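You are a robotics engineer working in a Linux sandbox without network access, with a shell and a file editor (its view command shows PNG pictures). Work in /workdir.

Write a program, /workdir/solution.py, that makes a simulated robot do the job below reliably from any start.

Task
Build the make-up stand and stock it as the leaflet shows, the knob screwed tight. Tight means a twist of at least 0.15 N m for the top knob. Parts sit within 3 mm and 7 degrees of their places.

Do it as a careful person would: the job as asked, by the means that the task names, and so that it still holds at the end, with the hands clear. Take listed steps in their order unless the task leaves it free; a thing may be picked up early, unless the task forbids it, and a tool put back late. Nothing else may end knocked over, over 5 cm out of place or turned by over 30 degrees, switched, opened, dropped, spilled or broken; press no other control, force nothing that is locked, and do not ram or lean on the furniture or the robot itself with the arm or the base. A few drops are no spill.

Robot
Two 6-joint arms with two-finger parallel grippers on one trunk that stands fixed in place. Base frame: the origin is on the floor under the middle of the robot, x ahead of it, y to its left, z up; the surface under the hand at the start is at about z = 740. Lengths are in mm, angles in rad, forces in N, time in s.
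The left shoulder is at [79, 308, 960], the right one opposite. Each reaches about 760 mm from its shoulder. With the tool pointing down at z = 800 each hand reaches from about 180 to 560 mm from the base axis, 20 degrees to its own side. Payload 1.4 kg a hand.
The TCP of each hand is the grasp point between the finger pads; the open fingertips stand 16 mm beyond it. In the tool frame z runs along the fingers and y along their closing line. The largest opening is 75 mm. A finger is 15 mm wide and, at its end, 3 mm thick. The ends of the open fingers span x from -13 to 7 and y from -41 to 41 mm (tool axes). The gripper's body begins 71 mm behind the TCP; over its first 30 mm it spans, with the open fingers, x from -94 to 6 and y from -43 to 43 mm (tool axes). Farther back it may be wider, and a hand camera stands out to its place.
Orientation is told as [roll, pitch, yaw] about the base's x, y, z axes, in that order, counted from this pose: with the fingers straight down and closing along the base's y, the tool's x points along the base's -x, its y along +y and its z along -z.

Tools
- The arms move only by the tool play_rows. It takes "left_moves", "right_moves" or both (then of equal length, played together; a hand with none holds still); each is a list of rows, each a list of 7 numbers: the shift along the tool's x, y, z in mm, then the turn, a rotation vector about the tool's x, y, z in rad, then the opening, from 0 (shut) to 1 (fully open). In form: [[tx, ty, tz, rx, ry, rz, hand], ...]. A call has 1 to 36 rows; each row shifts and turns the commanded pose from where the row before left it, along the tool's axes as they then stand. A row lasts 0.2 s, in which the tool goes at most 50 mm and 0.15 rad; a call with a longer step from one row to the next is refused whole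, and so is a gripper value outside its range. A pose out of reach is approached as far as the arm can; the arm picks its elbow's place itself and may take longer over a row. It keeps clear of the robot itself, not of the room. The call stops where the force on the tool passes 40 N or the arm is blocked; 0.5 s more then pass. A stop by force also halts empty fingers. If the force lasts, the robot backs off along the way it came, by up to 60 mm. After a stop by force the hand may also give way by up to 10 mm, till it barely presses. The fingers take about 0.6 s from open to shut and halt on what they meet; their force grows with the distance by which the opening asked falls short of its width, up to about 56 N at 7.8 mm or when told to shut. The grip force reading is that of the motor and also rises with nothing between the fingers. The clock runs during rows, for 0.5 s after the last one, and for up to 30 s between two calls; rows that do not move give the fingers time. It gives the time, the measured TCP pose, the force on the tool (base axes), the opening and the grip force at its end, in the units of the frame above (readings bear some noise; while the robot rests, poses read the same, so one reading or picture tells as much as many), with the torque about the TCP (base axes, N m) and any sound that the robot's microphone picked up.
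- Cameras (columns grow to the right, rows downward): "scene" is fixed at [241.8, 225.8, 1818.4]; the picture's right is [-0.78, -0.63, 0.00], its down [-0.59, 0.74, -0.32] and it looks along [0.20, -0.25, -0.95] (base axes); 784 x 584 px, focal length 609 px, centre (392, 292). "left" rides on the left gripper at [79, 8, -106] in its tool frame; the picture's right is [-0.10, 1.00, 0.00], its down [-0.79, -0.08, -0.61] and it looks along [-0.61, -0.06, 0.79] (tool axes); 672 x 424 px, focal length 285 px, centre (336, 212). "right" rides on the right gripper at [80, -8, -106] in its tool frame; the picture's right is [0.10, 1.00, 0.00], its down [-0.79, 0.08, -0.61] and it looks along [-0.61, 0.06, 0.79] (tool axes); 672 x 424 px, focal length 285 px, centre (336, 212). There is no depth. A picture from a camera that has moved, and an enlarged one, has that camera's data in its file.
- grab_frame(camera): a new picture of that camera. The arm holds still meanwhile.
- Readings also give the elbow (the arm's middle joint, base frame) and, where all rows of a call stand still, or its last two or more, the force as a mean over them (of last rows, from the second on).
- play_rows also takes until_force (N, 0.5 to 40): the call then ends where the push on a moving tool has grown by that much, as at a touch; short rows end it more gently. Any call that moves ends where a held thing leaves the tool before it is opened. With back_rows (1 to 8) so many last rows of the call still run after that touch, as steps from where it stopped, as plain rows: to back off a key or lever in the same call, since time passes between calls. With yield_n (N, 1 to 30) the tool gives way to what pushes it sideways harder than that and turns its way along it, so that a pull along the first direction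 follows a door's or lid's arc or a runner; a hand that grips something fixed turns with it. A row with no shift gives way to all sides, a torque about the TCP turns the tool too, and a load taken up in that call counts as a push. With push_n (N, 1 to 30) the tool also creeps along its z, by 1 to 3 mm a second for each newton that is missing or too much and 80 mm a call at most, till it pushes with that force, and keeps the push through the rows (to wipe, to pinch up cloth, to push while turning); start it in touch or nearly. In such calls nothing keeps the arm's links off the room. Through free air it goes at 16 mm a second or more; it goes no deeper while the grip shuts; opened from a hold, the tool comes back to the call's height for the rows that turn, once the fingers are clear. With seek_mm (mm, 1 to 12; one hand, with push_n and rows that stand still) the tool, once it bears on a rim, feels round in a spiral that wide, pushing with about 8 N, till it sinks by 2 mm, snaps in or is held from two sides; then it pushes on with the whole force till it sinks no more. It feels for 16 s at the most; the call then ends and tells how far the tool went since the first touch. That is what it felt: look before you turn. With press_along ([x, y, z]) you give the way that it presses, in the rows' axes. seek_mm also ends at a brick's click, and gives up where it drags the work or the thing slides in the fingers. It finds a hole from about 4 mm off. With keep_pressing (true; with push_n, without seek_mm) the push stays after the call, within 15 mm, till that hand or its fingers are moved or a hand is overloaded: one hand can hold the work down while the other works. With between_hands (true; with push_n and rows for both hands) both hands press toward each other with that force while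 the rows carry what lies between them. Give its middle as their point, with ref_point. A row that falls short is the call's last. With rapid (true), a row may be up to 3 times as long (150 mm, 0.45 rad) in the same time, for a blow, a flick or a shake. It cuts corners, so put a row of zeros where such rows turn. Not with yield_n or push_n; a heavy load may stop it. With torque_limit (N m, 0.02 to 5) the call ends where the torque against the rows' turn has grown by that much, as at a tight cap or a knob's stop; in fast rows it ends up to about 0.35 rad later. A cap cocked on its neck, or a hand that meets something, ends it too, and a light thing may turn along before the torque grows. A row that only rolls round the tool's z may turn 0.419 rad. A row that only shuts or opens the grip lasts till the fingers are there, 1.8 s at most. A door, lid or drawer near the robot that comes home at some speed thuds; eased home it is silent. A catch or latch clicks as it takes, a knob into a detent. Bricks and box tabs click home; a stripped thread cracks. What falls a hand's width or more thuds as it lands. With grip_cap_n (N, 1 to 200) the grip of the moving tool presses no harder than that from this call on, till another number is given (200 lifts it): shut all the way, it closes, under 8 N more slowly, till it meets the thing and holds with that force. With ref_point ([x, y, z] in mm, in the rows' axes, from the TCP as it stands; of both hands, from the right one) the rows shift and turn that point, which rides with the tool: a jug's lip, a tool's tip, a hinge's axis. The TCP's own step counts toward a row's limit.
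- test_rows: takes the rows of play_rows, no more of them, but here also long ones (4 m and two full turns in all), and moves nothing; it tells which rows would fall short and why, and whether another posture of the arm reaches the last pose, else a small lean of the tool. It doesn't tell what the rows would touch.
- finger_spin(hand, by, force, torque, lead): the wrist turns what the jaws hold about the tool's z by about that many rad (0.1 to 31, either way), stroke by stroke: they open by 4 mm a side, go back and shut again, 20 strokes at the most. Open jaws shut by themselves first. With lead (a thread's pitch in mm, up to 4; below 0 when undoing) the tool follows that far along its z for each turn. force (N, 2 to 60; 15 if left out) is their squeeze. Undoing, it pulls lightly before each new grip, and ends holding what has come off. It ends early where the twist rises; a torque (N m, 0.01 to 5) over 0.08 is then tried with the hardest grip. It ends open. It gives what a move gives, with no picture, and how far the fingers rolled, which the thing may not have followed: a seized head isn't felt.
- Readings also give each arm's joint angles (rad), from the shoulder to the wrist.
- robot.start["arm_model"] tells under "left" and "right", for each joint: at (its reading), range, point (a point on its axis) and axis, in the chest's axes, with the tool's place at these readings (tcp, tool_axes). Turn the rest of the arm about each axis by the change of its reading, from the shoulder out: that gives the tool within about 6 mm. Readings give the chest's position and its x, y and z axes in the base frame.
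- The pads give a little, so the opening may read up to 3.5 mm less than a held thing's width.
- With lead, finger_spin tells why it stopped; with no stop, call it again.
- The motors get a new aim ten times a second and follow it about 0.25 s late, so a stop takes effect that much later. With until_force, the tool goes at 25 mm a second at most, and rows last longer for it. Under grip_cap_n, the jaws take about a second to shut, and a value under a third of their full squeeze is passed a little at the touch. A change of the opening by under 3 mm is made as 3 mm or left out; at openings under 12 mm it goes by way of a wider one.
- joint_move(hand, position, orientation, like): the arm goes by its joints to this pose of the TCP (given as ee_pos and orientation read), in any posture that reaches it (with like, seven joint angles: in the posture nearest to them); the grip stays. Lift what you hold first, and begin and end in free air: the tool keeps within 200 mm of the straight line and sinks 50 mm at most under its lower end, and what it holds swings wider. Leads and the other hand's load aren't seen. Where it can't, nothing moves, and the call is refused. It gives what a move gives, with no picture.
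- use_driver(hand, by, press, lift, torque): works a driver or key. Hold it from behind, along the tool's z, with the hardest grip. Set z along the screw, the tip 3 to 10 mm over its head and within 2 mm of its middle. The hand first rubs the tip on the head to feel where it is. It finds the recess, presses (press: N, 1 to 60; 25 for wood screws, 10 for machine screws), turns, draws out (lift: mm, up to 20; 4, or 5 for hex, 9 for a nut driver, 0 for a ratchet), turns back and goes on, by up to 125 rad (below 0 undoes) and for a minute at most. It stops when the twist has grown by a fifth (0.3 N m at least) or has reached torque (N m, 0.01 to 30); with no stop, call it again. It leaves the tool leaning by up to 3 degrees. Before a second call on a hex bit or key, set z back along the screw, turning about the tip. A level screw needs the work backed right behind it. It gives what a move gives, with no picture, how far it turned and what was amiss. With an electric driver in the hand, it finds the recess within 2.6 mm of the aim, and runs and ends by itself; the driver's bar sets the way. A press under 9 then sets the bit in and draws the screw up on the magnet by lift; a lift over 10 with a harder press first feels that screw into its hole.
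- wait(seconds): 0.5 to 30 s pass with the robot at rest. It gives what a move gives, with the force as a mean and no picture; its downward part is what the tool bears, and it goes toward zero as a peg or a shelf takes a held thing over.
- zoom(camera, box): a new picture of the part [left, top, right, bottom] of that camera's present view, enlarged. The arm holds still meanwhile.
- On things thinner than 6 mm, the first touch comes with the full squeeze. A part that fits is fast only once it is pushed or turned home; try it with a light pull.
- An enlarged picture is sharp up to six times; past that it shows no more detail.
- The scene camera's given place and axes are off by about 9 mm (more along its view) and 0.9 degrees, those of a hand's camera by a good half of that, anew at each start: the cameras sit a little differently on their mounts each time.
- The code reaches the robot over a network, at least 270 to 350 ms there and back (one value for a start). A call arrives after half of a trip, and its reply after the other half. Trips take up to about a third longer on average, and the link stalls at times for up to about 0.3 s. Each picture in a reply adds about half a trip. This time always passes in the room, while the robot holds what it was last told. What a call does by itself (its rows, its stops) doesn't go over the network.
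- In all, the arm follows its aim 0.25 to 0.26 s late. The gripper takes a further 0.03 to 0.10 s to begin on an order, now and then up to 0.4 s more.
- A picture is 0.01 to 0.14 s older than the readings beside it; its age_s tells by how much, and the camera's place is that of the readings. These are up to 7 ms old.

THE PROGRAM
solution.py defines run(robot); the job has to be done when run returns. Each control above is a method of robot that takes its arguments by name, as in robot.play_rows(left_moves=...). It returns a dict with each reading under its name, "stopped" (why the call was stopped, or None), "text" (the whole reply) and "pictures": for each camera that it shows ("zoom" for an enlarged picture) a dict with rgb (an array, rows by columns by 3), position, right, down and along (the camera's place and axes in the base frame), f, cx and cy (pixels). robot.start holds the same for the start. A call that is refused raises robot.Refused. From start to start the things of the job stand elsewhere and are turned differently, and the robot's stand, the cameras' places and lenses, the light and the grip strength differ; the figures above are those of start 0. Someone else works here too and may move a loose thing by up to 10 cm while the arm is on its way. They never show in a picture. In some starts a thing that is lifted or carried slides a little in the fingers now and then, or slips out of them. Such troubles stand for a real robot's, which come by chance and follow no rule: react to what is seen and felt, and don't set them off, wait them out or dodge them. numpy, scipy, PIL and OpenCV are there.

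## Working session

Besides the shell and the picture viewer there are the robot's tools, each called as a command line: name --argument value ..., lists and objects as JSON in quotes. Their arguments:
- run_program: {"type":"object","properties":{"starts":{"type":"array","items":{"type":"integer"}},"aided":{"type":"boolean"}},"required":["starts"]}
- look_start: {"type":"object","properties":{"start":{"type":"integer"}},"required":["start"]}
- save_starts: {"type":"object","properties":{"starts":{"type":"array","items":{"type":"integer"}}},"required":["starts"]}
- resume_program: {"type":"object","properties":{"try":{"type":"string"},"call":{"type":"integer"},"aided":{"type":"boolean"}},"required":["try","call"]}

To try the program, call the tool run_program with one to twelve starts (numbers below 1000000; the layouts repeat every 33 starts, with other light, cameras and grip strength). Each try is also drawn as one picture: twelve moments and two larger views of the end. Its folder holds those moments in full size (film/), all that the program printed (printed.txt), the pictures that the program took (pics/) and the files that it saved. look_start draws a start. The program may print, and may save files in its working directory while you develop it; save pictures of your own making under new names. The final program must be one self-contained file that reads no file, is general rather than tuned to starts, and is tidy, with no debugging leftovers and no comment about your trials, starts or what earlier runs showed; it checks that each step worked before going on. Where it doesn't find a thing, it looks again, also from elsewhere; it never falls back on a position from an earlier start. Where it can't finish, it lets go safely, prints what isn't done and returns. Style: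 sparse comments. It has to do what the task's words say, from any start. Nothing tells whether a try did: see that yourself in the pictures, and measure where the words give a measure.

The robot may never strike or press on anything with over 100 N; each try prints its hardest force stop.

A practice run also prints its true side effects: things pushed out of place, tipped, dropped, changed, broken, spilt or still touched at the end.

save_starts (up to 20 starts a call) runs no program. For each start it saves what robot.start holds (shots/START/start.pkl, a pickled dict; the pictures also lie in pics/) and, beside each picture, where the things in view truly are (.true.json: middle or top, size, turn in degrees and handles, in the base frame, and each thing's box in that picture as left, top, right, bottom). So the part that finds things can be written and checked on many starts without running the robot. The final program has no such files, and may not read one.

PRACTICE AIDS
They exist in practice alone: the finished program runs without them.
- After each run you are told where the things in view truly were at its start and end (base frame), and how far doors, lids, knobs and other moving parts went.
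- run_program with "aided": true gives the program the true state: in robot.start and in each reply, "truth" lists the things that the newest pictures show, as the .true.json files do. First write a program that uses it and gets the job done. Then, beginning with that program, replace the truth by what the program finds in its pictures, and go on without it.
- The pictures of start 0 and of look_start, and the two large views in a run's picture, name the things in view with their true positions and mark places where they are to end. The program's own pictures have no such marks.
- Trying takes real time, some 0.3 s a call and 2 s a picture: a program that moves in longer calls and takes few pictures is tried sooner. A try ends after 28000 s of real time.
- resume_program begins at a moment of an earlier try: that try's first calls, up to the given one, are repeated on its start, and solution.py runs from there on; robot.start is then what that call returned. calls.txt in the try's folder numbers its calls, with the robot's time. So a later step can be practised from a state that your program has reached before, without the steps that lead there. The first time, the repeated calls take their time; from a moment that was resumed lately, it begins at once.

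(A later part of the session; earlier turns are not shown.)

```bash
cd /workdir && cat src/world.py
```

```text
from shapes import *

STATES = 240
RACKED = np.array([2, 0.4, 0.2, 0.02, 0.002, 0.01])
PLAY = np.array([0.12, 0.035, 0.035, 0.035, 0.035, 0.035]) * DEG
WOBBLE = np.array([0.7, 0.7, 0.7, 0.003, 0.003, 0.003])


class Filter:
    """A Kalman filter over the errors of the arms, the cameras and the things."""

    def __init__(self):
        self.P = np.zeros((STATES, STATES))
        self.members, self.used = [], 0

    def claim(self, member, sigma):
        member.filter, member.at = self, slice(self.used, self.used + len(sigma))
        self.members.append(member)
        self.used += len(sigma)
        self.fade(member.at, 0, sigma)

    def fade(self, at, keep, sigma):
        self.P[at] *= keep
        self.P[:, at] *= keep
        self.P[at, at] += np.diag((1 - keep ** 2) * np.square(sigma))

    def spread(self, J):
        return J @ self.P @ J.T

    def learn(self, J, pull, shrink):
        K = self.P @ J.T
        self.P -= K @ shrink @ K.T
        self.P = (self.P + self.P.T) / 2
        for member in self.members:
            member.correct((K @ pull)[member.at])


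class Frame:
    """An uncertain pose in a parent frame, or in the room."""

    def __init__(self, kalman, parent, T, sigma):
        self.parent, self.T = parent, T
        kalman.claim(self, sigma)

    def pose(self):
        return self.parent.pose() @ self.T if self.parent else self.T

    def rates(self):
        J = adjoint(inv(self.T)) @ self.parent.rates() if self.parent else np.zeros((6, STATES))
        J[:, self.at] += np.eye(6)
        return J

    def correct(self, x):
        self.T = nudge(self.T, x)

    def within(self, other):
        """The pose in another frame, and how it depends on the filter's state."""
        if other is None:
            return self.pose(), self.rates()
        T = inv(other.pose()) @ self.pose()
        return T, self.rates() - adjoint(inv(T)) @ other.rates()

    def attach(self, parent):
        F = np.eye(STATES)
        self.T, F[self.at] = self.within(parent)
        self.parent, self.filter.P = parent, self.filter.spread(F)

    def reset(self, parent, T, sigma):
        self.parent, self.T = parent, T
        self.filter.fade(self.at, 0, sigma)

    def loosen(self, sigma, axes=np.eye(4)):
        A = adjoint(axes)
        self.filter.P[self.at, self.at] += A * np.square(sigma) @ A.T

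    def constrain(self, other, T, sigma):
        """Takes it as known that this frame lies at T in the other, in whose axes sigma counts."""
        (now, J), A = self.within(other), adjoint(pose(T[:3, :3].T))
        W = np.linalg.inv(self.filter.spread(J) + A * np.square(sigma) @ A.T)
        self.filter.learn(J, W @ offset(now, T), W)

    def root(self):
        return self.parent.root() if isinstance(self.parent, Thing) else self

    def rides(self, other):
        return self is other or isinstance(self.parent, Frame) and self.parent.rides(other)


class Joints:
    """The end of an arm as it truly stands: the joint readings with their offsets, sag and play."""

    def __init__(self, kalman, hand, q):
        self.hand, self.q, self.x = hand, q, np.zeros(15)
        kalman.claim(self, np.r_[np.array([1.5, 2, 2, 2, 2, 2, 0.6, 0.6, 0.6]) * DEG, PLAY])

    def basis(self, q):
        frames = forward(self.hand, q)
        weight = (frames[4][:3, 3] + frames[6][:3, 3]) / 2
        levers = [(weight - T[:3, 3]) @ frames[0][:3, 0] / 400 for T in frames[1:4]]
        return np.hstack([np.eye(6), np.eye(6)[:, 1:4] * levers, np.eye(6)])

    def true(self, q=None):
        q = self.q if q is None else q
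        return q + self.basis(q) @ self.x

    def pose(self):
        return forward(self.hand, self.true())[-1]

    def rates(self):
        J = np.zeros((6, STATES))
        J[:, self.at] = offset(self.pose(), forward(self.hand, self.true() + 1e-5 * np.eye(6))[-1]).T / 1e-5 @ self.basis(self.q)
        return J

    def correct(self, x):
        self.x = self.x + x


class Hand:
    """What is known of one arm, its fingers and its camera."""

    def __init__(self, kalman, name, start):
        self.name, self.filter, self.read = name, kalman, read_pose(start, name)
        self.gap = start[name + "_finger_gap"]
        self.joints = Joints(kalman, name, solve(name, self.read)[0])
        flange = Frame(kalman, self.joints, pose(), [1.5] * 3 + [0.005] * 3)
        self.tool = Frame(kalman, flange, pose(), WOBBLE)
        view = View(start["pictures"][name])
        self.mount = inv(self.read) @ view.T
        self.eye = Frame(kalman, self.tool, inv(self.find_fingers(view)), [0.3] * 3 + [0.002] * 3)

    def find_fingers(self, view):
        shape, given = finger_outline(self.gap), inv(self.mount)
        shifts = np.mgrid[-12:13:4, -12:13:4, -18:19:3].reshape(3, -1).T
        start = search(view, shape, given @ pose(None, shifts), 4)[0][1]
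        found = fit(view, shape, start, given, np.diag([36, 36, 36, 6e-5, 6e-5, 6e-5]), reaches=(6, 5, 4, 3, 2, 2))
        return found.T if found.quality > 0.6 else given

    def moved_to(self, read):
        way = norm(offset(self.read, read) * (1, 1, 1, 150, 150, 150))
        if way > 0.25:
            self.read, self.joints.q = read, solve(self.name, read)[0]
            keep = np.exp(-way / 2)
            self.joints.x[9:] *= keep
            self.filter.fade(slice(self.joints.at.stop - 6, self.joints.at.stop), keep, PLAY)
            keep = np.exp(-way / 200)
            self.tool.T = nudge(pose(), keep * offset(pose(), self.tool.T))
            self.filter.fade(self.tool.at, keep, WOBBLE)

    def balls(self):
        pts, radii = link_balls(forward(self.name, self.joints.true()))
        grip = gripper_balls(self.gap)
        return np.vstack([pts, apply(self.tool.pose(), grip[:, :3])]), np.r_[radii, grip[:, 3]]


class Thing(Frame):
    def __init__(self, kalman, kind, parent, T, sigma):
        super().__init__(kalman, parent, T, sigma)
        self.kind, self.shape = kind, SHAPES[kind]
        self.seat, self.lost, self.missed = None, False, 0

    def middle(self):
        return apply(self.pose(), UP * self.shape.bounds[1] / 2)

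    def size(self):
        return np.hypot(self.shape.bounds[0], self.shape.bounds[1] / 2)

    def astray(self):
        """Whether it has come to rest otherwise than upright on the table or in a holder."""
        return not self.parent and (self.kind == "panel" or tilt(self.T) > 0.1 or self.T[2, 3] > TABLE + 4)

    def footprint(self):
        return self.middle()[:2], self.size() if self.astray() else self.shape.bounds[0]


COUNTS = {"leaflet": 1, "large tier": 1, "rack": 1, "small tier": 1, "base": 1, "lipstick": 4, "varnish": 4, "jar": 4, "knob": 1,
          "panel": 4}
TURNS = {"leaflet": np.arange(-24, 25, 4) * DEG, "rack": np.arange(0, 180, 9) * DEG}
# The colour that gives a fallen thing away, and how high up on it the middle of that colour lies.
STAINS = {"jar": ("pink", 12), "varnish": ("red", 17), "lipstick": ("navy", 36), "knob": ("gold", 17), "panel": ("green", 38),
          "large tier": (None, 10), "small tier": (None, 10)}


@lru_cache
def attitudes(kind):
    """The turns, some 15 degrees apart, in which a thing may come to rest."""
    steepest = 45 if "tier" in kind else 90 if kind == "panel" else 180
    return np.array([rz(yaw) @ ry(slope) @ rz(spin) for slope in np.arange(0, steepest + 1, 15) * DEG
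                     for yaw in np.linspace(0, 2 * np.pi, max(round(24 * np.sin(slope)), 1), endpoint=False)
                     for spin in np.arange(12 if kind == "panel" else 1) * 15 * DEG])


class World:
    """Finds the things in pictures and keeps track of them."""

    def __init__(self, robot):
        self.robot, self.filter, self.things = robot, Filter(), []
        self.hands = {name: Hand(self.filter, name, robot.start) for name in SIDE}
        self.eyes = {name: hand.eye for name, hand in self.hands.items()}
        self.eyes["scene"] = Frame(self.filter, None, View(robot.start["pictures"]["scene"]).T, [6, 6, 10] + [0.012] * 3)
        self.lenses = {name: View(robot.start["pictures"][name]) for name in self.eyes}

    def all(self, kind):
        return [t for t in self.things if t.kind == kind]

    def one(self, kind):
        return self.all(kind)[0]

    def note(self, reply):
        for name, hand in self.hands.items():
            hand.moved_to(read_pose(reply, name))
            hand.gap = reply[name + "_finger_gap"]

    def picture(self, camera, around=None):
        """Takes a picture; around gives points that an enlarged one has to hold."""
        lens = self.lenses[camera]
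        if around is None:
            return self.view(camera, self.robot.grab_frame(camera=camera)["pictures"][camera])
        uv = np.clip(lens.project(apply(inv(self.eyes[camera].pose()), around)), 0, (lens.w, lens.h))
        full = np.array([lens.w, lens.h]) / 2
        half = full * np.clip((np.ptp(uv, axis=0) / 2 / full).max(), 0.17, 1)
        if half[0] > 0.9 * full[0]:
            return self.picture(camera)
        centre = np.clip((uv.min(0) + uv.max(0)) / 2, half, 2 * full - half)
        box = [int(v) for v in (*(centre - half), *(centre + half))]
        return self.view(camera, self.robot.zoom(camera=camera, box=box)["pictures"]["zoom"])

    def view(self, camera, pic):
        view = View(pic, self.lenses[camera].white)
        view.eye = self.eyes[camera]
        if view.f > 1.2 * self.lenses[camera].f:
            view.grey = self.lenses[camera].grey
        if camera in self.hands:
            hand = self.hands[camera]
            hand.moved_to(view.T @ inv(hand.mount))
            for hull in finger_hulls(hand.gap):
                view.cover(apply(inv(hand.eye.T), hull), 0.8)
        for name, hand in self.hands.items():
            if name != camera:
                pts, radii = hand.balls()
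                view.blot(apply(inv(view.eye.pose()), pts), radii + 8)
        return view

    def figure(self, thing):
        """The shape by which a thing is known, and the things that make it up."""
        if thing.kind != "rack":
            return thing.shape, [thing]
        return rack(self.racked()), [t for t in self.things if t.rides(thing)]

    def racked(self):
        """The slots of the rack that hold a panel."""
        return tuple(sorted(round(t.T[1, 3] / 38 + 1.5) for t in self.all("panel") if t.parent in self.all("rack")))

    def screens(self, camera, T, size, skip):
        """What may hide a thing at T (camera axes)."""
        V, found = inv(camera), []
        for t in self.things:
            p, q = apply(V, t.middle()), T[:3, 3]
            along = np.clip(p @ q / (q @ q), 0, 1)
            if t not in skip and not t.lost and norm(p - along * q) < t.size() + 2 * size * along:
                found.append((t.shape, V @ t.pose(), 0.0 if t.shape.bounds[0] > 50 else 1.0))
        return found

    def measure(self, view, thing):
        """Refines a thing's pose from a picture: True if it is there, False if not, None if the picture can't tell."""
        (shape, parts), (T, J) = self.figure(thing), thing.within(view.eye)
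        middle = apply(T, UP * shape.bounds[1] / 2)
        if middle[2] < 30:
            return None
        screens = self.screens(view.eye.pose(), T, thing.size(), parts)
        way, dot = middle @ T[:3, :3] / norm(middle), middle[2] / view.f
        floor = np.zeros((6, 6))
        floor[:3, :3] = np.eye(3) * (0.15 + 0.3 * dot) ** 2 + np.outer(way, way) * (0.003 * norm(middle)) ** 2
        floor[3:, 3:] = np.eye(3) * ((0.15 + 0.2 * dot) / thing.size()) ** 2
        A = adjoint(pose(None, UP * shape.bounds[1] / 2))
        S = self.filter.spread(J) + A @ floor @ A.T
        if not shape.rough and np.trace(S[:3, :3]) - way @ S[:3, :3] @ way > 250:
            return None
        found = register(view, shape, T, S, screens)
        self.trace(view, thing, shape, T, S, found, screens)
        E, real = shape.outline(inv(T)[:3, 3])
        share = found.count / max((~shape.hides(E[real, :3], inv(T)[:3, 3], -shape.soft)).sum(), 1)
        x = offset(T, found.T)
        if found.count < 15 or share < 0.25 and found.count < 60 and (found.count < 25 or found.quality < 0.8 or norm(x[:3]) > 2):
            return None
        if found.quality < 0.5 or surprise(x, S) > 30 or colour(view, shape, found.T, screens) < 0.3:
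            return False if share > 0.6 else None
        self.filter.learn(J, np.linalg.solve(S, x), np.linalg.solve(np.eye(6) + found.info @ S, found.info))
        return True

    def trace(self, *args):
        pass

    def look(self, view, things=None):
        """Measures things in a picture, the large ones first; gives those that were seen."""
        results = {}
        for t in sorted(things or self.things, key=lambda t: (COUNTS.get(t.kind) != 1, -t.shape.bounds[0])):
            if not t.lost and t.kind != "leaflet":
                results[t] = self.measure(view, t)
        for t in [t for t, there in results.items() if there is False]:
            if t.parent:
                results[t] = self.refind(view, t)
            elif any(results.values()):
                results[t] = self.relocate(view, t)
        for t, there in results.items():
            t.missed = 0 if there else t.missed + (there is False)
        return [t for t, there in results.items() if there]

    def refind(self, view, thing):
        """Looks more widely for a thing that is held or belongs to another."""
        there, known = self.measure(view, thing), self.filter.P
        for scale in (1, 3):
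            if there is False:
                self.filter.P = known.copy()
                if not isinstance(thing.parent, Thing):
                    thing.loosen(scale * np.array([3, 1, 3, 0.03, 0.12, 0.03]), inv(thing.T))
                elif thing.shape.rough and thing.seat:
                    thing.root().loosen((12 * scale, 12 * scale, 0, 0, 0, 0.3))
                elif thing.seat is None:
                    thing.loosen(scale * np.array([2, 2, 3, 0.07, 0.07, 0.03]))
                else:
                    break
                there = self.measure(view, thing)
                if not there:
                    self.filter.P, there = known, False
        return there

    def relocate(self, view, thing):
        here = thing.pose()[:2, 3]
        found = [] if thing.astray() else self.candidates([(view, here - 130, here + 130)], thing.kind, thing)
        return bool(found) and self.settle(view, thing, found[0][2])

    def settle(self, view, thing, T, doubt=0.1):
        """Starts afresh with a thing that is seen at T (camera axes), its distance unsure by the share doubt."""
        thing.reset(view.eye, T, np.array([40, 40, 40, 1, 1, 1]) * doubt)
        way = T[:3, 3] @ T[:3, :3] * doubt
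        self.filter.P[thing.at, thing.at][:3, :3] += np.outer(way, way)
        thing.attach(None)
        thing.lost = False
        if apply(thing.T, thing.shape.points)[:, 2].min() < TABLE + 5 or doubt > 0.05:
            self.ground(thing)
        return self.measure(view, thing)

    def ground(self, thing):
        """A thing rests on the table; if it nearly stands or lies square on it, it quite does."""
        for _ in range(3):
            R = thing.T[:3, :3]
            k = np.abs(R[2]).argmax()
            up = R @ (R[2] * (np.eye(3)[k] if thing.shape.period or k == 2 else (1, 1, 0)))
            square = norm(up) > np.cos(8 * DEG) or thing.kind not in STAINS
            R = expm(np.cross(up / norm(up), UP) * square) @ R
            height = 0 if square and R[2, 2] > 0.9 else -(thing.shape.points @ R[2]).min()
            sigma = (1e4, 1e4, 0.2, 0.002, 0.002, 1e2) if square else (1e4, 1e4, 2, 1e2, 1e2, 1e2)
            thing.constrain(None, pose(R, (*thing.T[:2, 3], TABLE + height)), sigma)

    def candidates(self, patches, kind, skip=None):
        """Where pictures, each of a rectangle of the table, show a thing of this kind that is not yet known; best first."""
        shape, parts = self.figure(skip) if skip else (rack((0, 1, 2, 3)) if kind == "rack" else SHAPES[kind], [])
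        found = []
        taken = [t.footprint() for t in self.things if t is not skip and not t.lost and t.parent is None and t.kind not in ("leaflet", "rack")]
        for view, low, high in patches:
            camera, tried = view.eye.pose(), []
            for score, T in scan(view, shape.rough or shape, camera, low, high, TABLE, TURNS.get(kind, (0.0,))):
                if score < 0.2 or len(tried) > 3 + 2 * COUNTS[kind]:
                    break
                if all(norm(T[:2, 3] - p) > r for p, r in tried + taken):
                    tried.append((T[:2, 3], 14))
                    T = inv(camera) @ T
                    screens = self.screens(camera, T, shape.bounds[0], parts)
                    sigma = np.array([3, 3, 3, 0.015, 0.015, 0.33 if shape.period == QUARTER else 0.06])
                    f = register(view, shape, T, np.diag(sigma ** 2), screens)
                    quality, tint = f.quality * f.count / (f.count + 12), colour(view, shape, f.T, screens)
                    self.trace(view, kind, quality, tint, score, f.T)
                    if (quality > 0.44 and tint > 0.55) if COUNTS[kind] > 1 else (quality > 0.6 and tint > 0.45):
                        found.append((quality + score, view, f.T))
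        best = []
        for score, view, T in sorted(found, key=lambda f: -f[0]):
            eye, place = view.eye.pose()[:3, 3], apply(view.eye.pose(), T[:3, 3])
            place = (eye + (place - eye) * (TABLE - eye[2]) / (place[2] - eye[2]))[:2]
            if all(norm(place - p) > r + 0.6 * min(shape.bounds[0], 40) for p, r in taken):
                best.append((score, view, T))
                taken.append((place, shape.bounds[0]))
        return best

    def clues(self, view, thing, near):
        """Places on the table, nearest first, toward which a picture shows a lost thing's colour."""
        camera, tint, places = view.eye.pose(), STAINS[thing.kind][0], []
        if not tint:
            return [near]
        alike = (thing.kind, "leaflet") + ("rack", "base") * (tint == "gold")
        known = [apply(inv(camera) @ t.pose(), t.shape.points) for t in self.things if t.kind in alike and not t.lost]
        for middle, area in view.stains(tint, known):
            ray = camera[:3, :3] @ view.ray(middle)
            far = (camera[2, 3] - near[2]) / max(-ray[2], 0.01)
            place = camera[:3, 3] + far * ray
            if 240 < place[0] < 850 and abs(place[1]) < 650 and 100 < area * (far / view.f) ** 2 < 8 * thing.size() ** 2:
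                places.append(place)
        return sorted(places, key=lambda p: norm(p - near))

    def guesses(self, view, thing, place):
        """Poses in which a thing seen toward a place may lie, on the table or on something else."""
        camera, shape, R = view.eye.pose(), thing.shape, attitudes(thing.kind)
        (tint, height), eye = STAINS[thing.kind], camera[:3, 3]
        ray, under = (place - eye) / (eye[2] - place[2]), (shape.points @ R[:, 2].T).min(0) - height * R[:, 2, 2]
        tops = [(t, apply(t.pose(), t.shape.skin)[:, 2].max()) for t in self.things if not t.lost and 45 < t.size() < 100]
        levels = {round((z - TABLE) / 24) * 24 for t, z in tops
                  if z < eye[2] - 80 and norm((eye + ray * (eye[2] - z) - t.middle())[:2]) < t.size() + thing.size() / 2}
        reach, square, found = (0.45 * thing.size() if tint else 70) * view.f / (eye[2] - TABLE), np.abs(R[:, 2]).max(1) > 0.99, []
        for level in levels | {0}:
            poses = inv(camera) @ pose(R, eye + np.outer(eye[2] - TABLE - level + under, ray)) @ pose(None, -height * UP)
            for some in (poses[square], poses[~square]):
                found += search(view, shape.rough or shape, some, reach, (), max(2.0, reach / 11), 70)[:6]
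        return [camera @ T for _, T in sorted(found, key=lambda f: -f[0])[:14]]

    def agreement(self, thing, T, sights):
        """Fits a guess to several pictures in turn, each with its camera; gives a score and the pose."""
        shape, total = thing.shape, 0.0
        A = adjoint(pose(None, UP * shape.bounds[1] / 2))
        S = A * np.square([5, 5, 5, 0.1, 0.1, 0.33 if shape.period == QUARTER else 0.1]) @ A.T
        for view, camera in sights:
            U, S = inv(camera) @ T, S + A * np.square([0.8, 0.8, 0.8, 0.008, 0.008, 0.008]) @ A.T
            screens = self.screens(camera, U, thing.size(), [thing])
            f = register(view, shape, U, S, screens)
            total += f.quality * f.count / (f.count + 12) + 0.3 * (colour(view, shape, f.T, screens) - 1) - 0.005 * surprise(offset(U, f.T), S)
            T, S = camera @ f.T, np.linalg.inv(np.linalg.inv(S) + f.info)
        pts = apply(T, shape.points)
        low = pts[:, 2].min() - TABLE
        beside = min(t.shape.distance(apply(inv(t.pose()), pts)).min() for t in self.things if not t.lost)
        unsupported = max(abs(min(low, beside)) - 3, 0) / 80 + 0.08 * (beside > 6 and np.abs(T[2, :3]).max() < 0.97)
        return total / len(sights) - unsupported, T

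    def lose(self, thing):
        thing.attach(None)
        thing.seat, thing.lost, thing.missed = None, True, 0

    def missing(self):
        return [kind for kind, count in COUNTS.items() if sum(not t.lost for t in self.all(kind)) < count]

    def discover(self, patches, kinds=COUNTS):
        """Searches pictures for whatever is missing and stands on the table."""
        for kind in (k for k in self.missing() if k in kinds and k != "panel"):
            for _, view, T in self.candidates(patches, kind):
                if kind not in self.missing():
                    break
                lost = [t for t in self.all(kind) if t.lost]
                thing = lost[0] if lost else Thing(self.filter, kind, None, T, np.zeros(6))
                if not lost:
                    self.things.append(thing)
                    if kind == "rack":
                        self.things += [Thing(self.filter, "panel", thing, slot, RACKED) for slot in RACK_SLOTS]
                self.settle(view, thing, T)

    def watch_table(self):
        """Checks with the fixed camera that the loose things are still where they were."""
        loose = [t for t in self.things if t.parent is None and not t.lost and t.kind != "leaflet"]
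        self.look(self.picture("scene", np.vstack([t.middle() + CUBE * (t.size() + 30) for t in loose])), loose)

    def scan_table(self):
        """Goes over the table with the fixed camera, strip by strip."""
        if "leaflet" in self.missing():
            self.discover([(self.picture("scene"), (540, -350), (850, 350))], ["leaflet"])
        patches = []
        for y in (-450, -150, 150, 450):
            view = self.picture("scene", (530, y, TABLE + 40) + CUBE * (290, 200, 40))
            self.look(view)
            patches.append((view, (230, y - 170), (830, y + 170)))
        for thing in self.things:
            if thing.missed > 1 and thing.parent is None:
                self.lose(thing)
        self.discover(patches)
```

```bash
cd /workdir && cat src/plan.py
```

```text
from world import *

# T is the tool's pose in the thing's frame; the fingers open by spare on each side, and by half of it to let go.
Grasp = namedtuple("Grasp", "T width spare merit")
Move = namedtuple("Move", "score thing seat hand grasp pick")

ROOMY = 40.0
BACK = 50.0
SHORT_BACK = 36.0
LIFT = 28.0
HOVER = 15.0
EASY = 24.0
TIPPED = pose(ry(3.5 * DEG), (-0.5, 0, 2))
FIRST_TURN = np.array([-12, -24, -36, -48]) * DEG


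class Seat:
    """A place at T in the parent, or on the table. A thing enters from mouth above it, maybe tipped, and ends at rest in it."""

    def __init__(self, parent, T, mouth, tipped=False, rest=np.eye(4)):
        self.parent, self.T, self.mouth, self.tipped, self.rest = parent, T, mouth, tipped, rest

    def pose(self):
        return self.parent.pose() @ self.T if self.parent else self.T


def leaning(at, width, spare, leans, yaw=0.0, merit=0.0, short=0.0):
    return [Grasp(backed(pose(tool_axes(yaw, lean * DEG), at), short), width, spare, merit - (lean / 25) ** 2) for lean in leans]


def round_grasps(z, width, spare, tip):
    """The last ones hold with the fingertips alone, to reach farthest."""
    return leaning(z * UP, width, spare, (0, 15, 25, 34, 42, 49)) + leaning(tip * UP, width, spare, (50, 54, 57), merit=-5, short=9)


def lying_grasps(at, width, spare, depth, leans, yaw=0.0):
    """For a thing on its side; the fingertips go down by depth past its middle."""
    return [leaning(at, width, spare, [lean], yaw, short=max(16 + (4.6 * abs(np.cos(lean * DEG)) - depth) / abs(np.sin(lean * DEG)), 0))[0]
            ._replace(merit=-5) for lean in leans]


def tipped_grasps(head, foot, length, depth):
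    """By the head, to stand a round thing up or turn it; by the foot, if it is upside down; and from end to end."""
    ends = [backed(pose(np.array([[0, 0, 1], [s, 0, 0], [0, s, 0]]), length / 2 * UP), max(20.6 - 1.41 * depth, 0)) for s in (-1, 1)]
    return (lying_grasps(head[0] * UP, head[1], 7, depth, (-42, -48, -55, -70, -90, 50, 56, 63, 90, 110, 126, 138))
            + lying_grasps(foot[0] * UP, foot[1], 7, depth, (-127, 138))
            + [Grasp(T, length, min((75 - length) / 2, 7), -9) for T in ends])


def backed(T, way):
    return T @ pose(None, np.multiply.outer(way, -UP))


GRASPS = {
    "jar": round_grasps(33, 39, 7, 31),
    "varnish": round_grasps(57, 16.4, 8, 55),
    "lipstick": round_grasps(60, 20, 8, 56),
    "knob": round_grasps(28, 28, 7, 25),
    "small tier": leaning(23.5 * UP, 28, 6, (0, 15, 25, 35, 42, 48))
    + [g for a in (-30, 30) for g in leaning(23.5 * UP, 38, 5, (40, 48), a * DEG, -12)],
    "large tier": [g for a in (-21 * DEG, 21 * DEG) for side in (-1, 1)
                   for g in leaning(rz(a) @ (86, 0, 23), 4, 6, (0, 15, 25, 33, 40), a + side * QUARTER)],
    "panel": [g for x in (-14, 0, 14) for g in leaning((x, 0, 63), 5, 7, (0, 15, 28, 40, 50), merit=-abs(x) / 20)]
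    + leaning(66 * UP, 69, 3, (15, 25, 33, 40, 47), QUARTER),
    "base": leaning(111 * UP, 12, 6, (10, 22, 32, 42)),
}

# More grasps, for things that have fallen.
RESCUES = {
    "jar": tipped_grasps((31, 39), (7, 38.6), 38, 15),
    "varnish": tipped_grasps((55, 16.4), (10, 26.6), 68, 10),
    "lipstick": tipped_grasps((57, 20), (12, 20), 72, 7.5),
    "knob": tipped_grasps((24, 28), (6, 21.4), 30, 11),
    "panel": lying_grasps(66 * UP, 69, 3, 1.9, (-40, -47, -54, -70, -90, 50, 56, 63, 90), QUARTER)
    + leaning(66 * UP, 69, 3, (-30, -15, 0), QUARTER, -3)
    + [g._replace(merit=-5) for x, leans in ((-22, (35, 55, 63)), (0, (-35, -18)), (22, (-35, -52, -60)))
       for g in leaning((x, 0, 63), 5, 7, leans)],
}


def grasps(kind):
    return GRASPS[kind] + RESCUES.get(kind, [])


def seats(world, kind):
    def four(parent, radius, first, mouth):
        return [Seat(world.one(parent), pose(rz(first + k * QUARTER)) @ pose(None, (radius, 0, 4)), mouth, kind == "panel")
                for k in range(4)]

    if kind in ("large tier", "small tier", "knob"):
        z = {"large tier": 14, "small tier": 94, "knob": 120}[kind]
        return [Seat(world.one("base"), pose(None, z * UP), 132 - z)]
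    return four(*{"panel": ("large tier", 48.5, 0, 16.5), "jar": ("large tier", 56, QUARTER / 2, 5),
                  "varnish": ("small tier", 53, 0, 13.5), "lipstick": ("small tier", 53, QUARTER / 2, 13.5)}[kind])


def turns(shape):
    """The turns after which a shape is the same."""
    T = pose(rz(np.arange(0, 2 * np.pi - 0.01, shape.period or 12 * DEG)))
    return np.vstack([T, T @ pose(rx(np.pi), 76 * UP)]) if shape is SHAPES["panel"] else T


def between(q0, q1, step=0.03):
    return np.linspace(q0, q1, int(np.abs(q1 - q0).max() / step) + 2)


def glide(A, B, count):
    """Poses on the level from A to B."""
    t = np.linspace(0, 1, count)
    return pose(rz(t * wrap(heading(B) - heading(A))) @ A[:3, :3], A[:3, 3] + np.outer(t, B[:3, 3] - A[:3, 3]))


def travel(T):
    """The way between successive poses, with a turn counted by the sweep of the hand."""
    x = offset(T[:-1], T[1:])
    return np.maximum(norm(x[:, :3]), 320 * norm(x[:, 3:]))


HAND_BALLS = np.array([(0, 0, -10, 35), (-25, 0, -80, 62), (-70, 0, -82, 48), (10, 0, -135, 52), (87, 0, -115, 27)], float)
# Ways out of a place: straight up by so much, then to a point (outward, sideways, up).
DETOURS = [[(0, (-pull, 0, h)) for h in (20, 50, 100, 150, 200) for pull in (0, 0.35 * h + 10, h + 50)] + [(100, (-70, 0, 130))],
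           [(rise, (out, side, rise + h)) for rise in (0, 30, 60, 90, 110) for out in (20, -40, -120) for side in (-80, 0, 80)
            for h in (10, 70)]]
TRUNK = Shape()
TRUNK.box((20, 0, 838), (145, 425, 52))
TRUNK.tube(60, 800, 1900, at=(-40, 0))
for side in SIDE:
    TRUNK.tube(72, 880, 1000, at=shoulder(side)[:2])


def trunk_room(pts, radii):
    return (np.minimum(TRUNK.distance(pts.reshape(-1, 3)).reshape(pts.shape[:-1]), 700 - np.abs(pts[..., 1])) - radii).min(-1)


def reach(name, stations):
    """Scores rows of poses by how easily the arm takes all of them."""
    q, margin = solve(name, stations)
    margin, twist = margin.min(0), (q[0, ..., 4] - QUARTER) ** 2 + 0.6 * q[0, ..., 5] ** 2
    free = trunk_room(apply(stations[[0, -2]], HAND_BALLS[:, :3]), HAND_BALLS[:, 3]).min(0) > 4
    return q, np.where(free & (margin > 0.025), 20 - 0.3 / np.maximum(margin, 0.025) - twist, -np.inf)


def worth_of(score):
    return score + np.where(score > EASY, 100, 50)


def pairings(worth, seat_count):
    """Each way to give the things seats, as keys of worth."""
    things = list({thing: 0 for thing, _ in worth})
    return [[pair for pair in zip(things, order) if pair in worth]
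            for order in permutations(range(max(seat_count, len(things))), len(things))]


class Planner:
    """Chooses grasps and ways that are in reach and touch nothing."""

    def __init__(self, world):
        self.world, self.ground, self.failed = world, None, []

    def gaps(self, pts, radii, skip):
        """Clearance of balls, given for several postures, from the things and the table, which fingertips may graze."""
        gaps = pts[..., 2] - TABLE - np.where(radii > 0, radii, -2)
        centres = pts.mean(1)
        span = norm(pts - centres[:, None]).max() + radii.max() + ROOMY
        for t in self.world.things:
            if t not in skip and not t.lost:
                rows = np.flatnonzero(norm(centres - t.middle()) < t.size() + span)
                i, k = np.nonzero(((pts[rows] - t.middle()) ** 2).sum(-1) < (t.size() + radii + ROOMY) ** 2)
                if len(i):
                    i = rows[i]
                    gaps[i, k] = np.minimum(gaps[i, k], t.shape.distance(apply(inv(t.pose()), pts[i, k])) - radii[k])
        return np.minimum(gaps.min(1), ROOMY)

    def hand_room(self, T, gap, skip, load=None):
        grip = gripper_balls(gap) if load is None else np.vstack([gripper_balls(gap), np.c_[load, np.zeros(len(load))]])
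        return self.gaps(apply(T, grip[:, :3]), grip[:, 3] + np.clip(-grip[:, 2] / 25 - 0.6, 0, 2), skip)

    def room(self, name, q, gap, skip=(), load=None):
        """Clearance of the arm, and of the points that it carries, at each posture."""
        frames = forward(name, q)
        pts, radii = link_balls(frames)
        return np.min([self.hand_room(frames[-1], gap, skip, load), self.gaps(pts[:, 9:], radii[9:] + 4, skip),
                       trunk_room(pts[:, 9:], radii[9:]), trunk_room(apply(frames[-1], HAND_BALLS[:, :3]), HAND_BALLS[:, 3])], 0)

    def rate(self, name, T, lifts, gap, width, skip):
        """Scores grasp poses by the reach and the clearance on the way back along the fingers and straight up.

        Without a hand's name only the gripper's clearance counts."""
        stations = np.array([backed(T, b) for b in (0, 14, 30, BACK)] + [raised(T, h) for h in lifts])
        q, score = reach(name, stations) if name else (None, np.zeros(len(T)))
        clear = np.where(score > -np.inf, ROOMY, 0.0)
        for k, S in enumerate(stations):
            ok, opening = clear > 1.5, gap if k < 4 else width
            if ok.any():
                room = self.room(name, q[k, ok], opening, skip) if name and k == 0 else self.hand_room(S[ok], opening, skip)
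                clear[ok] = np.minimum(clear[ok], room)
        return np.where(clear > 1.5, score - 14 / np.maximum(clear, 1.5), -np.inf)

    def picks(self, thing, name, grasp):
        T = thing.pose() @ turns(thing.shape) @ grasp.T
        return T, self.rate(name, T, (LIFT,), grasp.width + 2 * grasp.spare, grasp.width, [thing])

    def places(self, thing, name, grasp, seat, skip=()):
        T = seat.pose() @ seat.rest @ turns(thing.shape) @ grasp.T
        lifts = np.r_[np.arange(12, seat.mouth + 6, 25), seat.mouth + HOVER]
        score = self.rate(name, T, lifts, grasp.width + grasp.spare, grasp.width, [thing, *skip])
        if seat.tipped:
            entry = seat.pose() @ TIPPED @ turns(thing.shape) @ grasp.T
            score = np.minimum(score, self.rate(name, entry, lifts, grasp.width, grasp.width, [thing, *skip]))
        if thing.kind == "knob" and seat.parent:
            score = np.min([np.roll(score, k) for k in range(len(FIRST_TURN) + 1)], 0)
        return T, score

    def opening(self, T, thing, grasp):
        """How far the fingers can open to let go at T."""
        stations = backed(T, np.array([0, 14, 30.0]))
        gaps = [min(round(grasp.width + k * grasp.spare), 75) for k in (1, 1.5, 2, 3)]
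        return max(gaps, key=lambda gap: min((gap - grasp.width) / 2, self.hand_room(stations, gap, [thing]).min() + 1.5))

    def sweep(self, knob, name, grasp):
        """The headings, in clockwise order, through which a hand can turn the knob on its stud."""
        place = knob.pose()[:3, 3]
        out = place - shoulder(name)
        angles = np.arctan2(out[1], out[0]) + np.arange(100, -101, -5) * DEG
        T = pose(rz(angles), place) @ grasp.T
        q, margin = solve(name, np.array([T, backed(T, SHORT_BACK)]))
        ok = np.r_[False, (margin.min(0) > 0.1) & (self.room(name, q[0], grasp.width + 24, [knob]) > 7), False]
        return max((angles[a:b] for a, b in np.flatnonzero(np.diff(ok)).reshape(-1, 2)), key=len, default=angles[:0])

    def options(self, things):
        """For each hand and grasp, the things that it can take, with the best score and pose."""
        found = {}
        for thing in things:
            for name in SIDE:
                for k, grasp in enumerate(grasps(thing.kind) if thing.astray() else GRASPS[thing.kind]):
                    T, score = self.picks(thing, name, grasp)
                    merit = grasp.merit - 5 * sum(m.thing is thing and m.hand == name and m.grasp is grasp for m in self.failed)
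                    if score.max() > -np.inf:
                        found.setdefault((name, k), []).append((thing, score.max() + merit, T[score.argmax()]))
        return found

    def moves(self, options, free):
        """The best pairing of things with seats, as far as it can be done now."""
        best = {}
        for (name, k), takes in options.items():
            grasp = grasps(takes[0][0].kind)[k]
            for n, seat in enumerate(free):
                ease = self.places(takes[0][0], name, grasp, seat)[1].max()
                for thing, score, T in takes:
                    if score + ease > best.get((thing, n), (-np.inf,))[0]:
                        best[thing, n] = Move(score + ease, thing, seat, name, grasp, T)
        return max(([best[pair] for pair in way] for way in pairings(best, len(free))),
                   key=lambda moves: sum(worth_of(m.score) for m in moves))

    def mark_ground(self):
        """The table is known to reach at least as far as things stand on it."""
        feet = [apply(t.pose(), t.shape.skin)[:, :2] for t in self.world.things if t.kind != "leaflet"]
        self.ground = cv2.convexHull(np.float32(np.vstack(feet)))

    def spots(self, inset, step):
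        grid = np.mgrid[260:700:step, -520:521:step, TABLE:TABLE + 1].reshape(3, -1).T
        return grid[[cv2.pointPolygonTest(self.ground, (x, y), True) > inset for x, y, _ in grid]]

    def openness(self, pts, skip):
        """How far points on the table are from the things, on the level."""
        room = [t.shape.distance(apply(inv(t.pose()), pts + 9 * UP)) if t.kind in ("leaflet", "rack", "panel") or t.astray()
                else norm((pts - t.middle())[:, :2]) - t.shape.bounds[0] for t in self.world.things if t not in skip and not t.lost]
        return np.min(room, 0)

    def stand_move(self, options, free, least):
        """A shift and turn of the stand after which most of the things can be put in."""
        base = self.world.one("base")
        if self.world.one("small tier").seat or not options:
            return None
        W, parts = base.pose(), [t for t in self.world.things if t.rides(base)]
        loose, radius = [t for t in self.world.things if t not in parts], max(t.shape.bounds[0] for t in parts)
        here = W[:3, 3]
        need = min(self.openness(here[None], parts)[0] - 1, radius + 14)
        spots = [here] + [p for p in self.spots(45, 25) if 20 < norm(p - here) < 190 and abs(p[1]) < 130
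                          and self.openness(np.linspace(here, p, 8), parts).min() > need
                          and self.openness(p[None], parts)[0] > 100]
        goals = np.array([pose(rz(heading(W) + a * DEG), p) for p in spots for a in range(-90, 91, 15)])
        worth = {}
        for (name, k), takes in options.items():
            for n, seat in enumerate(free):
                T, score = self.places(takes[0][0], None, grasps(takes[0][0].kind)[k], seat, loose)
                ok = score > -np.inf
                if ok.any():
                    T = (goals @ inv(W))[:, None] @ T[ok][::1 + ok.sum() // 8]
                    ease = reach(name, np.array([T, raised(T, seat.mouth + HOVER + 12)]))[1].max(1) + score.max()
                    for thing, take, _ in takes:
                        worth[thing, n] = np.maximum(worth.get((thing, n), 0), worth_of(ease + take))
        value = np.max([sum((worth[pair] for pair in way), np.zeros(len(goals))) for way in pairings(worth, len(free))], 0)
        shift, turn = norm(goals[:, :3, 3] - here), np.abs(wrap(heading(goals) - heading(W)))
        value -= shift / 80 + turn + norm(goals[:, :2, 3] - (400, 0)) / 25
        handles = [(name, grasp, T, score + grasp.merit) for name in SIDE for grasp in GRASPS["base"]
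                   for T, score in zip(*self.picks(base, name, grasp)) if score > -np.inf]
        tries = 0
        for g in np.argsort(-value):
            if value[g] < 30 or tries > 8:
                return None
            steps = glide(W, goals[g], 6) @ inv(W)
            rated = [(score + reach(name, raised(steps @ T, 15)[::-1, None])[1][0], name, grasp, T) for name, grasp, T, score in handles]
            score, name, grasp, T = max(rated, key=lambda r: r[0], default=(-np.inf,) * 4)
            if score > 20 and self.room(name, solve(name, steps @ T)[0], 24, parts).min() > 10:
                tries += 1
                base.T = goals[g]
                helps = self.moves(options, free)
                base.T = W
                if any(m.score > least for m in helps):
                    return Move(score, base, Seat(None, goals[g], 0), name, grasp, T)

    def stops(self, thing):
        """Free places where a thing can stand for a while."""
        if thing.kind == "panel":
            rack = self.world.one("rack")
            return [Seat(rack, slot, 14) for k, slot in enumerate(RACK_SLOTS) if k not in self.world.racked()]
        spots = self.spots(thing.shape.bounds[0], 30)
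        clear = self.openness(spots, [thing]) - thing.shape.bounds[0]
        found = []
        for name in SIDE:
            far = norm((spots - shoulder(name))[:, :2])
            ranks = np.argsort(np.abs(far - 440) + np.abs(spots[:, 1]) / 2 - 2 * np.minimum(clear, 60))
            found += [Seat(None, pose(rz(heading(thing.pose())), spots[k]), 0) for k in ranks[clear[ranks] > 18][:8]]
        return found

    def beds(self, thing):
        """Free places where a thing can lie on its side, turned every way."""
        R = ry(QUARTER) @ rz(QUARTER * (thing.kind == "panel"))
        rest = pose(R, (-thing.shape.bounds[1] / 2, 0, -(thing.shape.points @ R[2]).min()))
        spots = self.spots(50, 30)
        spots = spots[self.openness(spots, [thing]) > thing.size() + 25]
        found = []
        for name in SIDE:
            out = spots - shoulder(name)
            for k in np.argsort(np.abs(norm(out[:, :2]) - 330) - np.minimum(self.openness(spots, [thing]), 130))[:3]:
                found += [Seat(None, pose(rz(np.arctan2(out[k, 1], out[k, 0]) + a * QUARTER), spots[k]), 0, rest=rest) for a in range(4)]
        return found

    def relay(self, options, stops, rating, least):
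        """Puts a thing down where the rating of its options is higher than least."""
        best = None
        for thing in {t: 0 for takes in options.values() for t, _, _ in takes}:
            mine = {key: [take for take in takes if take[0] is thing] for key, takes in options.items()}
            home = thing.parent, thing.T
            for stop in stops(thing):
                for there in self.moves({key: takes for key, takes in mine.items() if takes}, [stop]):
                    thing.parent, thing.T = stop.parent, stop.T @ stop.rest
                    onward = rating(self.options([thing]))
                    thing.parent, thing.T = home
                    if onward > least:
                        best, least = there, onward + 1
            if best:
                return best

    def rescue(self, thing, free):
        """The next move for a fallen thing: into a seat, else upright to a stop, else one that leads there."""
        def best(options, places):
            return max((m for place in places for m in self.moves(options, [place])), key=lambda m: m.score, default=None)

        def righting(options):
            move = best(options, stops + free)
            return move.score + 20 if move else max((takes[0][1] for (_, k), takes in options.items() if k in seatable), default=-np.inf)

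        options, stops = self.options([thing]), self.stops(thing)
        stops = stops[::1 + len(stops) // 6]
        seated, stood = best(options, free), best(options, stops)
        if seated or stood:
            return seated if not stood or seated and seated.score > stood.score - 6 else stood
        move = self.stand_move(options, free, -np.inf)
        if move or thing.kind not in RESCUES:
            return move
        seatable = [k for k, g in enumerate(grasps(thing.kind)) if any(self.places(thing, None, g, s)[1].max() > -np.inf for s in free)]
        return self.relay(options, self.beds, righting, righting(options) + 2)

    def next_move(self, things, free):
        """The move to make next: into a seat if that is easy, else one that makes it so."""
        def seating(options):
            return max((m.score for m in self.moves(options, free)), default=-np.inf)

        def by_faces(options):
            return max((takes[0][1] for (_, k), takes in options.items() if grasps("panel")[k].width < 60), default=-np.inf)

        for move in (self.rescue(thing, free) for thing in things if thing.astray()):
            if move:
                return move
        things = [thing for thing in things if not thing.astray()]
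        if not things:
            return None
        options = self.options(things)
        moves = self.moves(options, free)
        easy = [m for m in moves if m.score > EASY]
        if easy:
            return min(easy, key=lambda m: m.score)
        best = max(moves, key=lambda m: m.score, default=None)
        least = best.score + 4 if best else -np.inf
        move = self.stand_move(options, free, least)
        if things[0].kind == "panel":
            return move or best or self.relay(options, self.stops, by_faces, by_faces(options) + 1)
        return move or self.relay(options, self.stops, seating, least) or best

    def cost(self, name, q, gap, skip, load, floor):
        clear = self.room(name, q, gap, skip, load)
        if clear.min() < floor:
            return np.inf
        T = forward(name, q)[-1]
        lowest = apply(T, np.vstack([16 * UP, load]))[..., 2].min(1)
        risk = (np.maximum(ROOMY - clear, 0) / (np.maximum(clear, 0) + 4)) ** 2 + np.clip((TABLE + 90 - lowest) / 20, 0, 1.5)
        return travel(T) @ (1 + risk[1:])

    def route(self, name, q0, q1, gap, skip, load):
        """Postures from q0 to q1: straight to a high point, by the joints to another, and straight down; or None."""
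        for corners in DETOURS:
            way = self.route_over(name, q0, q1, gap, skip, load, corners)
            if way is not None:
                return way

    def route_over(self, name, q0, q1, gap, skip, load, corners):
        ends = self.room(name, np.array([q0, q1]), gap, skip, load)
        legs = []
        for q, room in zip((q0, q1), ends):
            T = forward(name, q)[-1]
            legs.append([(0.0, q[None])])
            for rise, shift in corners:
                bends = [np.zeros(3), rise * UP, rz(-SIDE[name] * q[0]) @ shift]
                line = np.vstack([bends[0]] + [np.linspace(a, b, int(np.ceil(norm(b - a) / 12)) + 1)[1:] for a, b in zip(bends, bends[1:])])
                leg, margin = solve(name, pose(None, line) @ T)
                if margin[1:].min() > min(0.02, margin[0]):
                    legs[-1].append((self.cost(name, leg, gap, skip, load, min(4.0, room - 1)), leg))
        pairs = [(c0 + c1, travel(forward(name, between(a[-1], b[-1], 0.2))[-1]).sum(), a, b)
                 for c0, a in legs[0] for c1, b in legs[1] if c0 + c1 < np.inf]
        best, way = np.inf, None
        for both, length, a, b in sorted(pairs, key=lambda p: p[0] + p[1]):
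            if both + length >= best:
                break
            total = both + self.cost(name, between(a[-1], b[-1], 0.04), gap, skip, load, min(6.0, ends.min() - 1))
            if total < best:
                best, way = total, np.vstack([a[:-1], between(a[-1], b[-1]), b[-2::-1][:len(b) - 1]])
        return way
```

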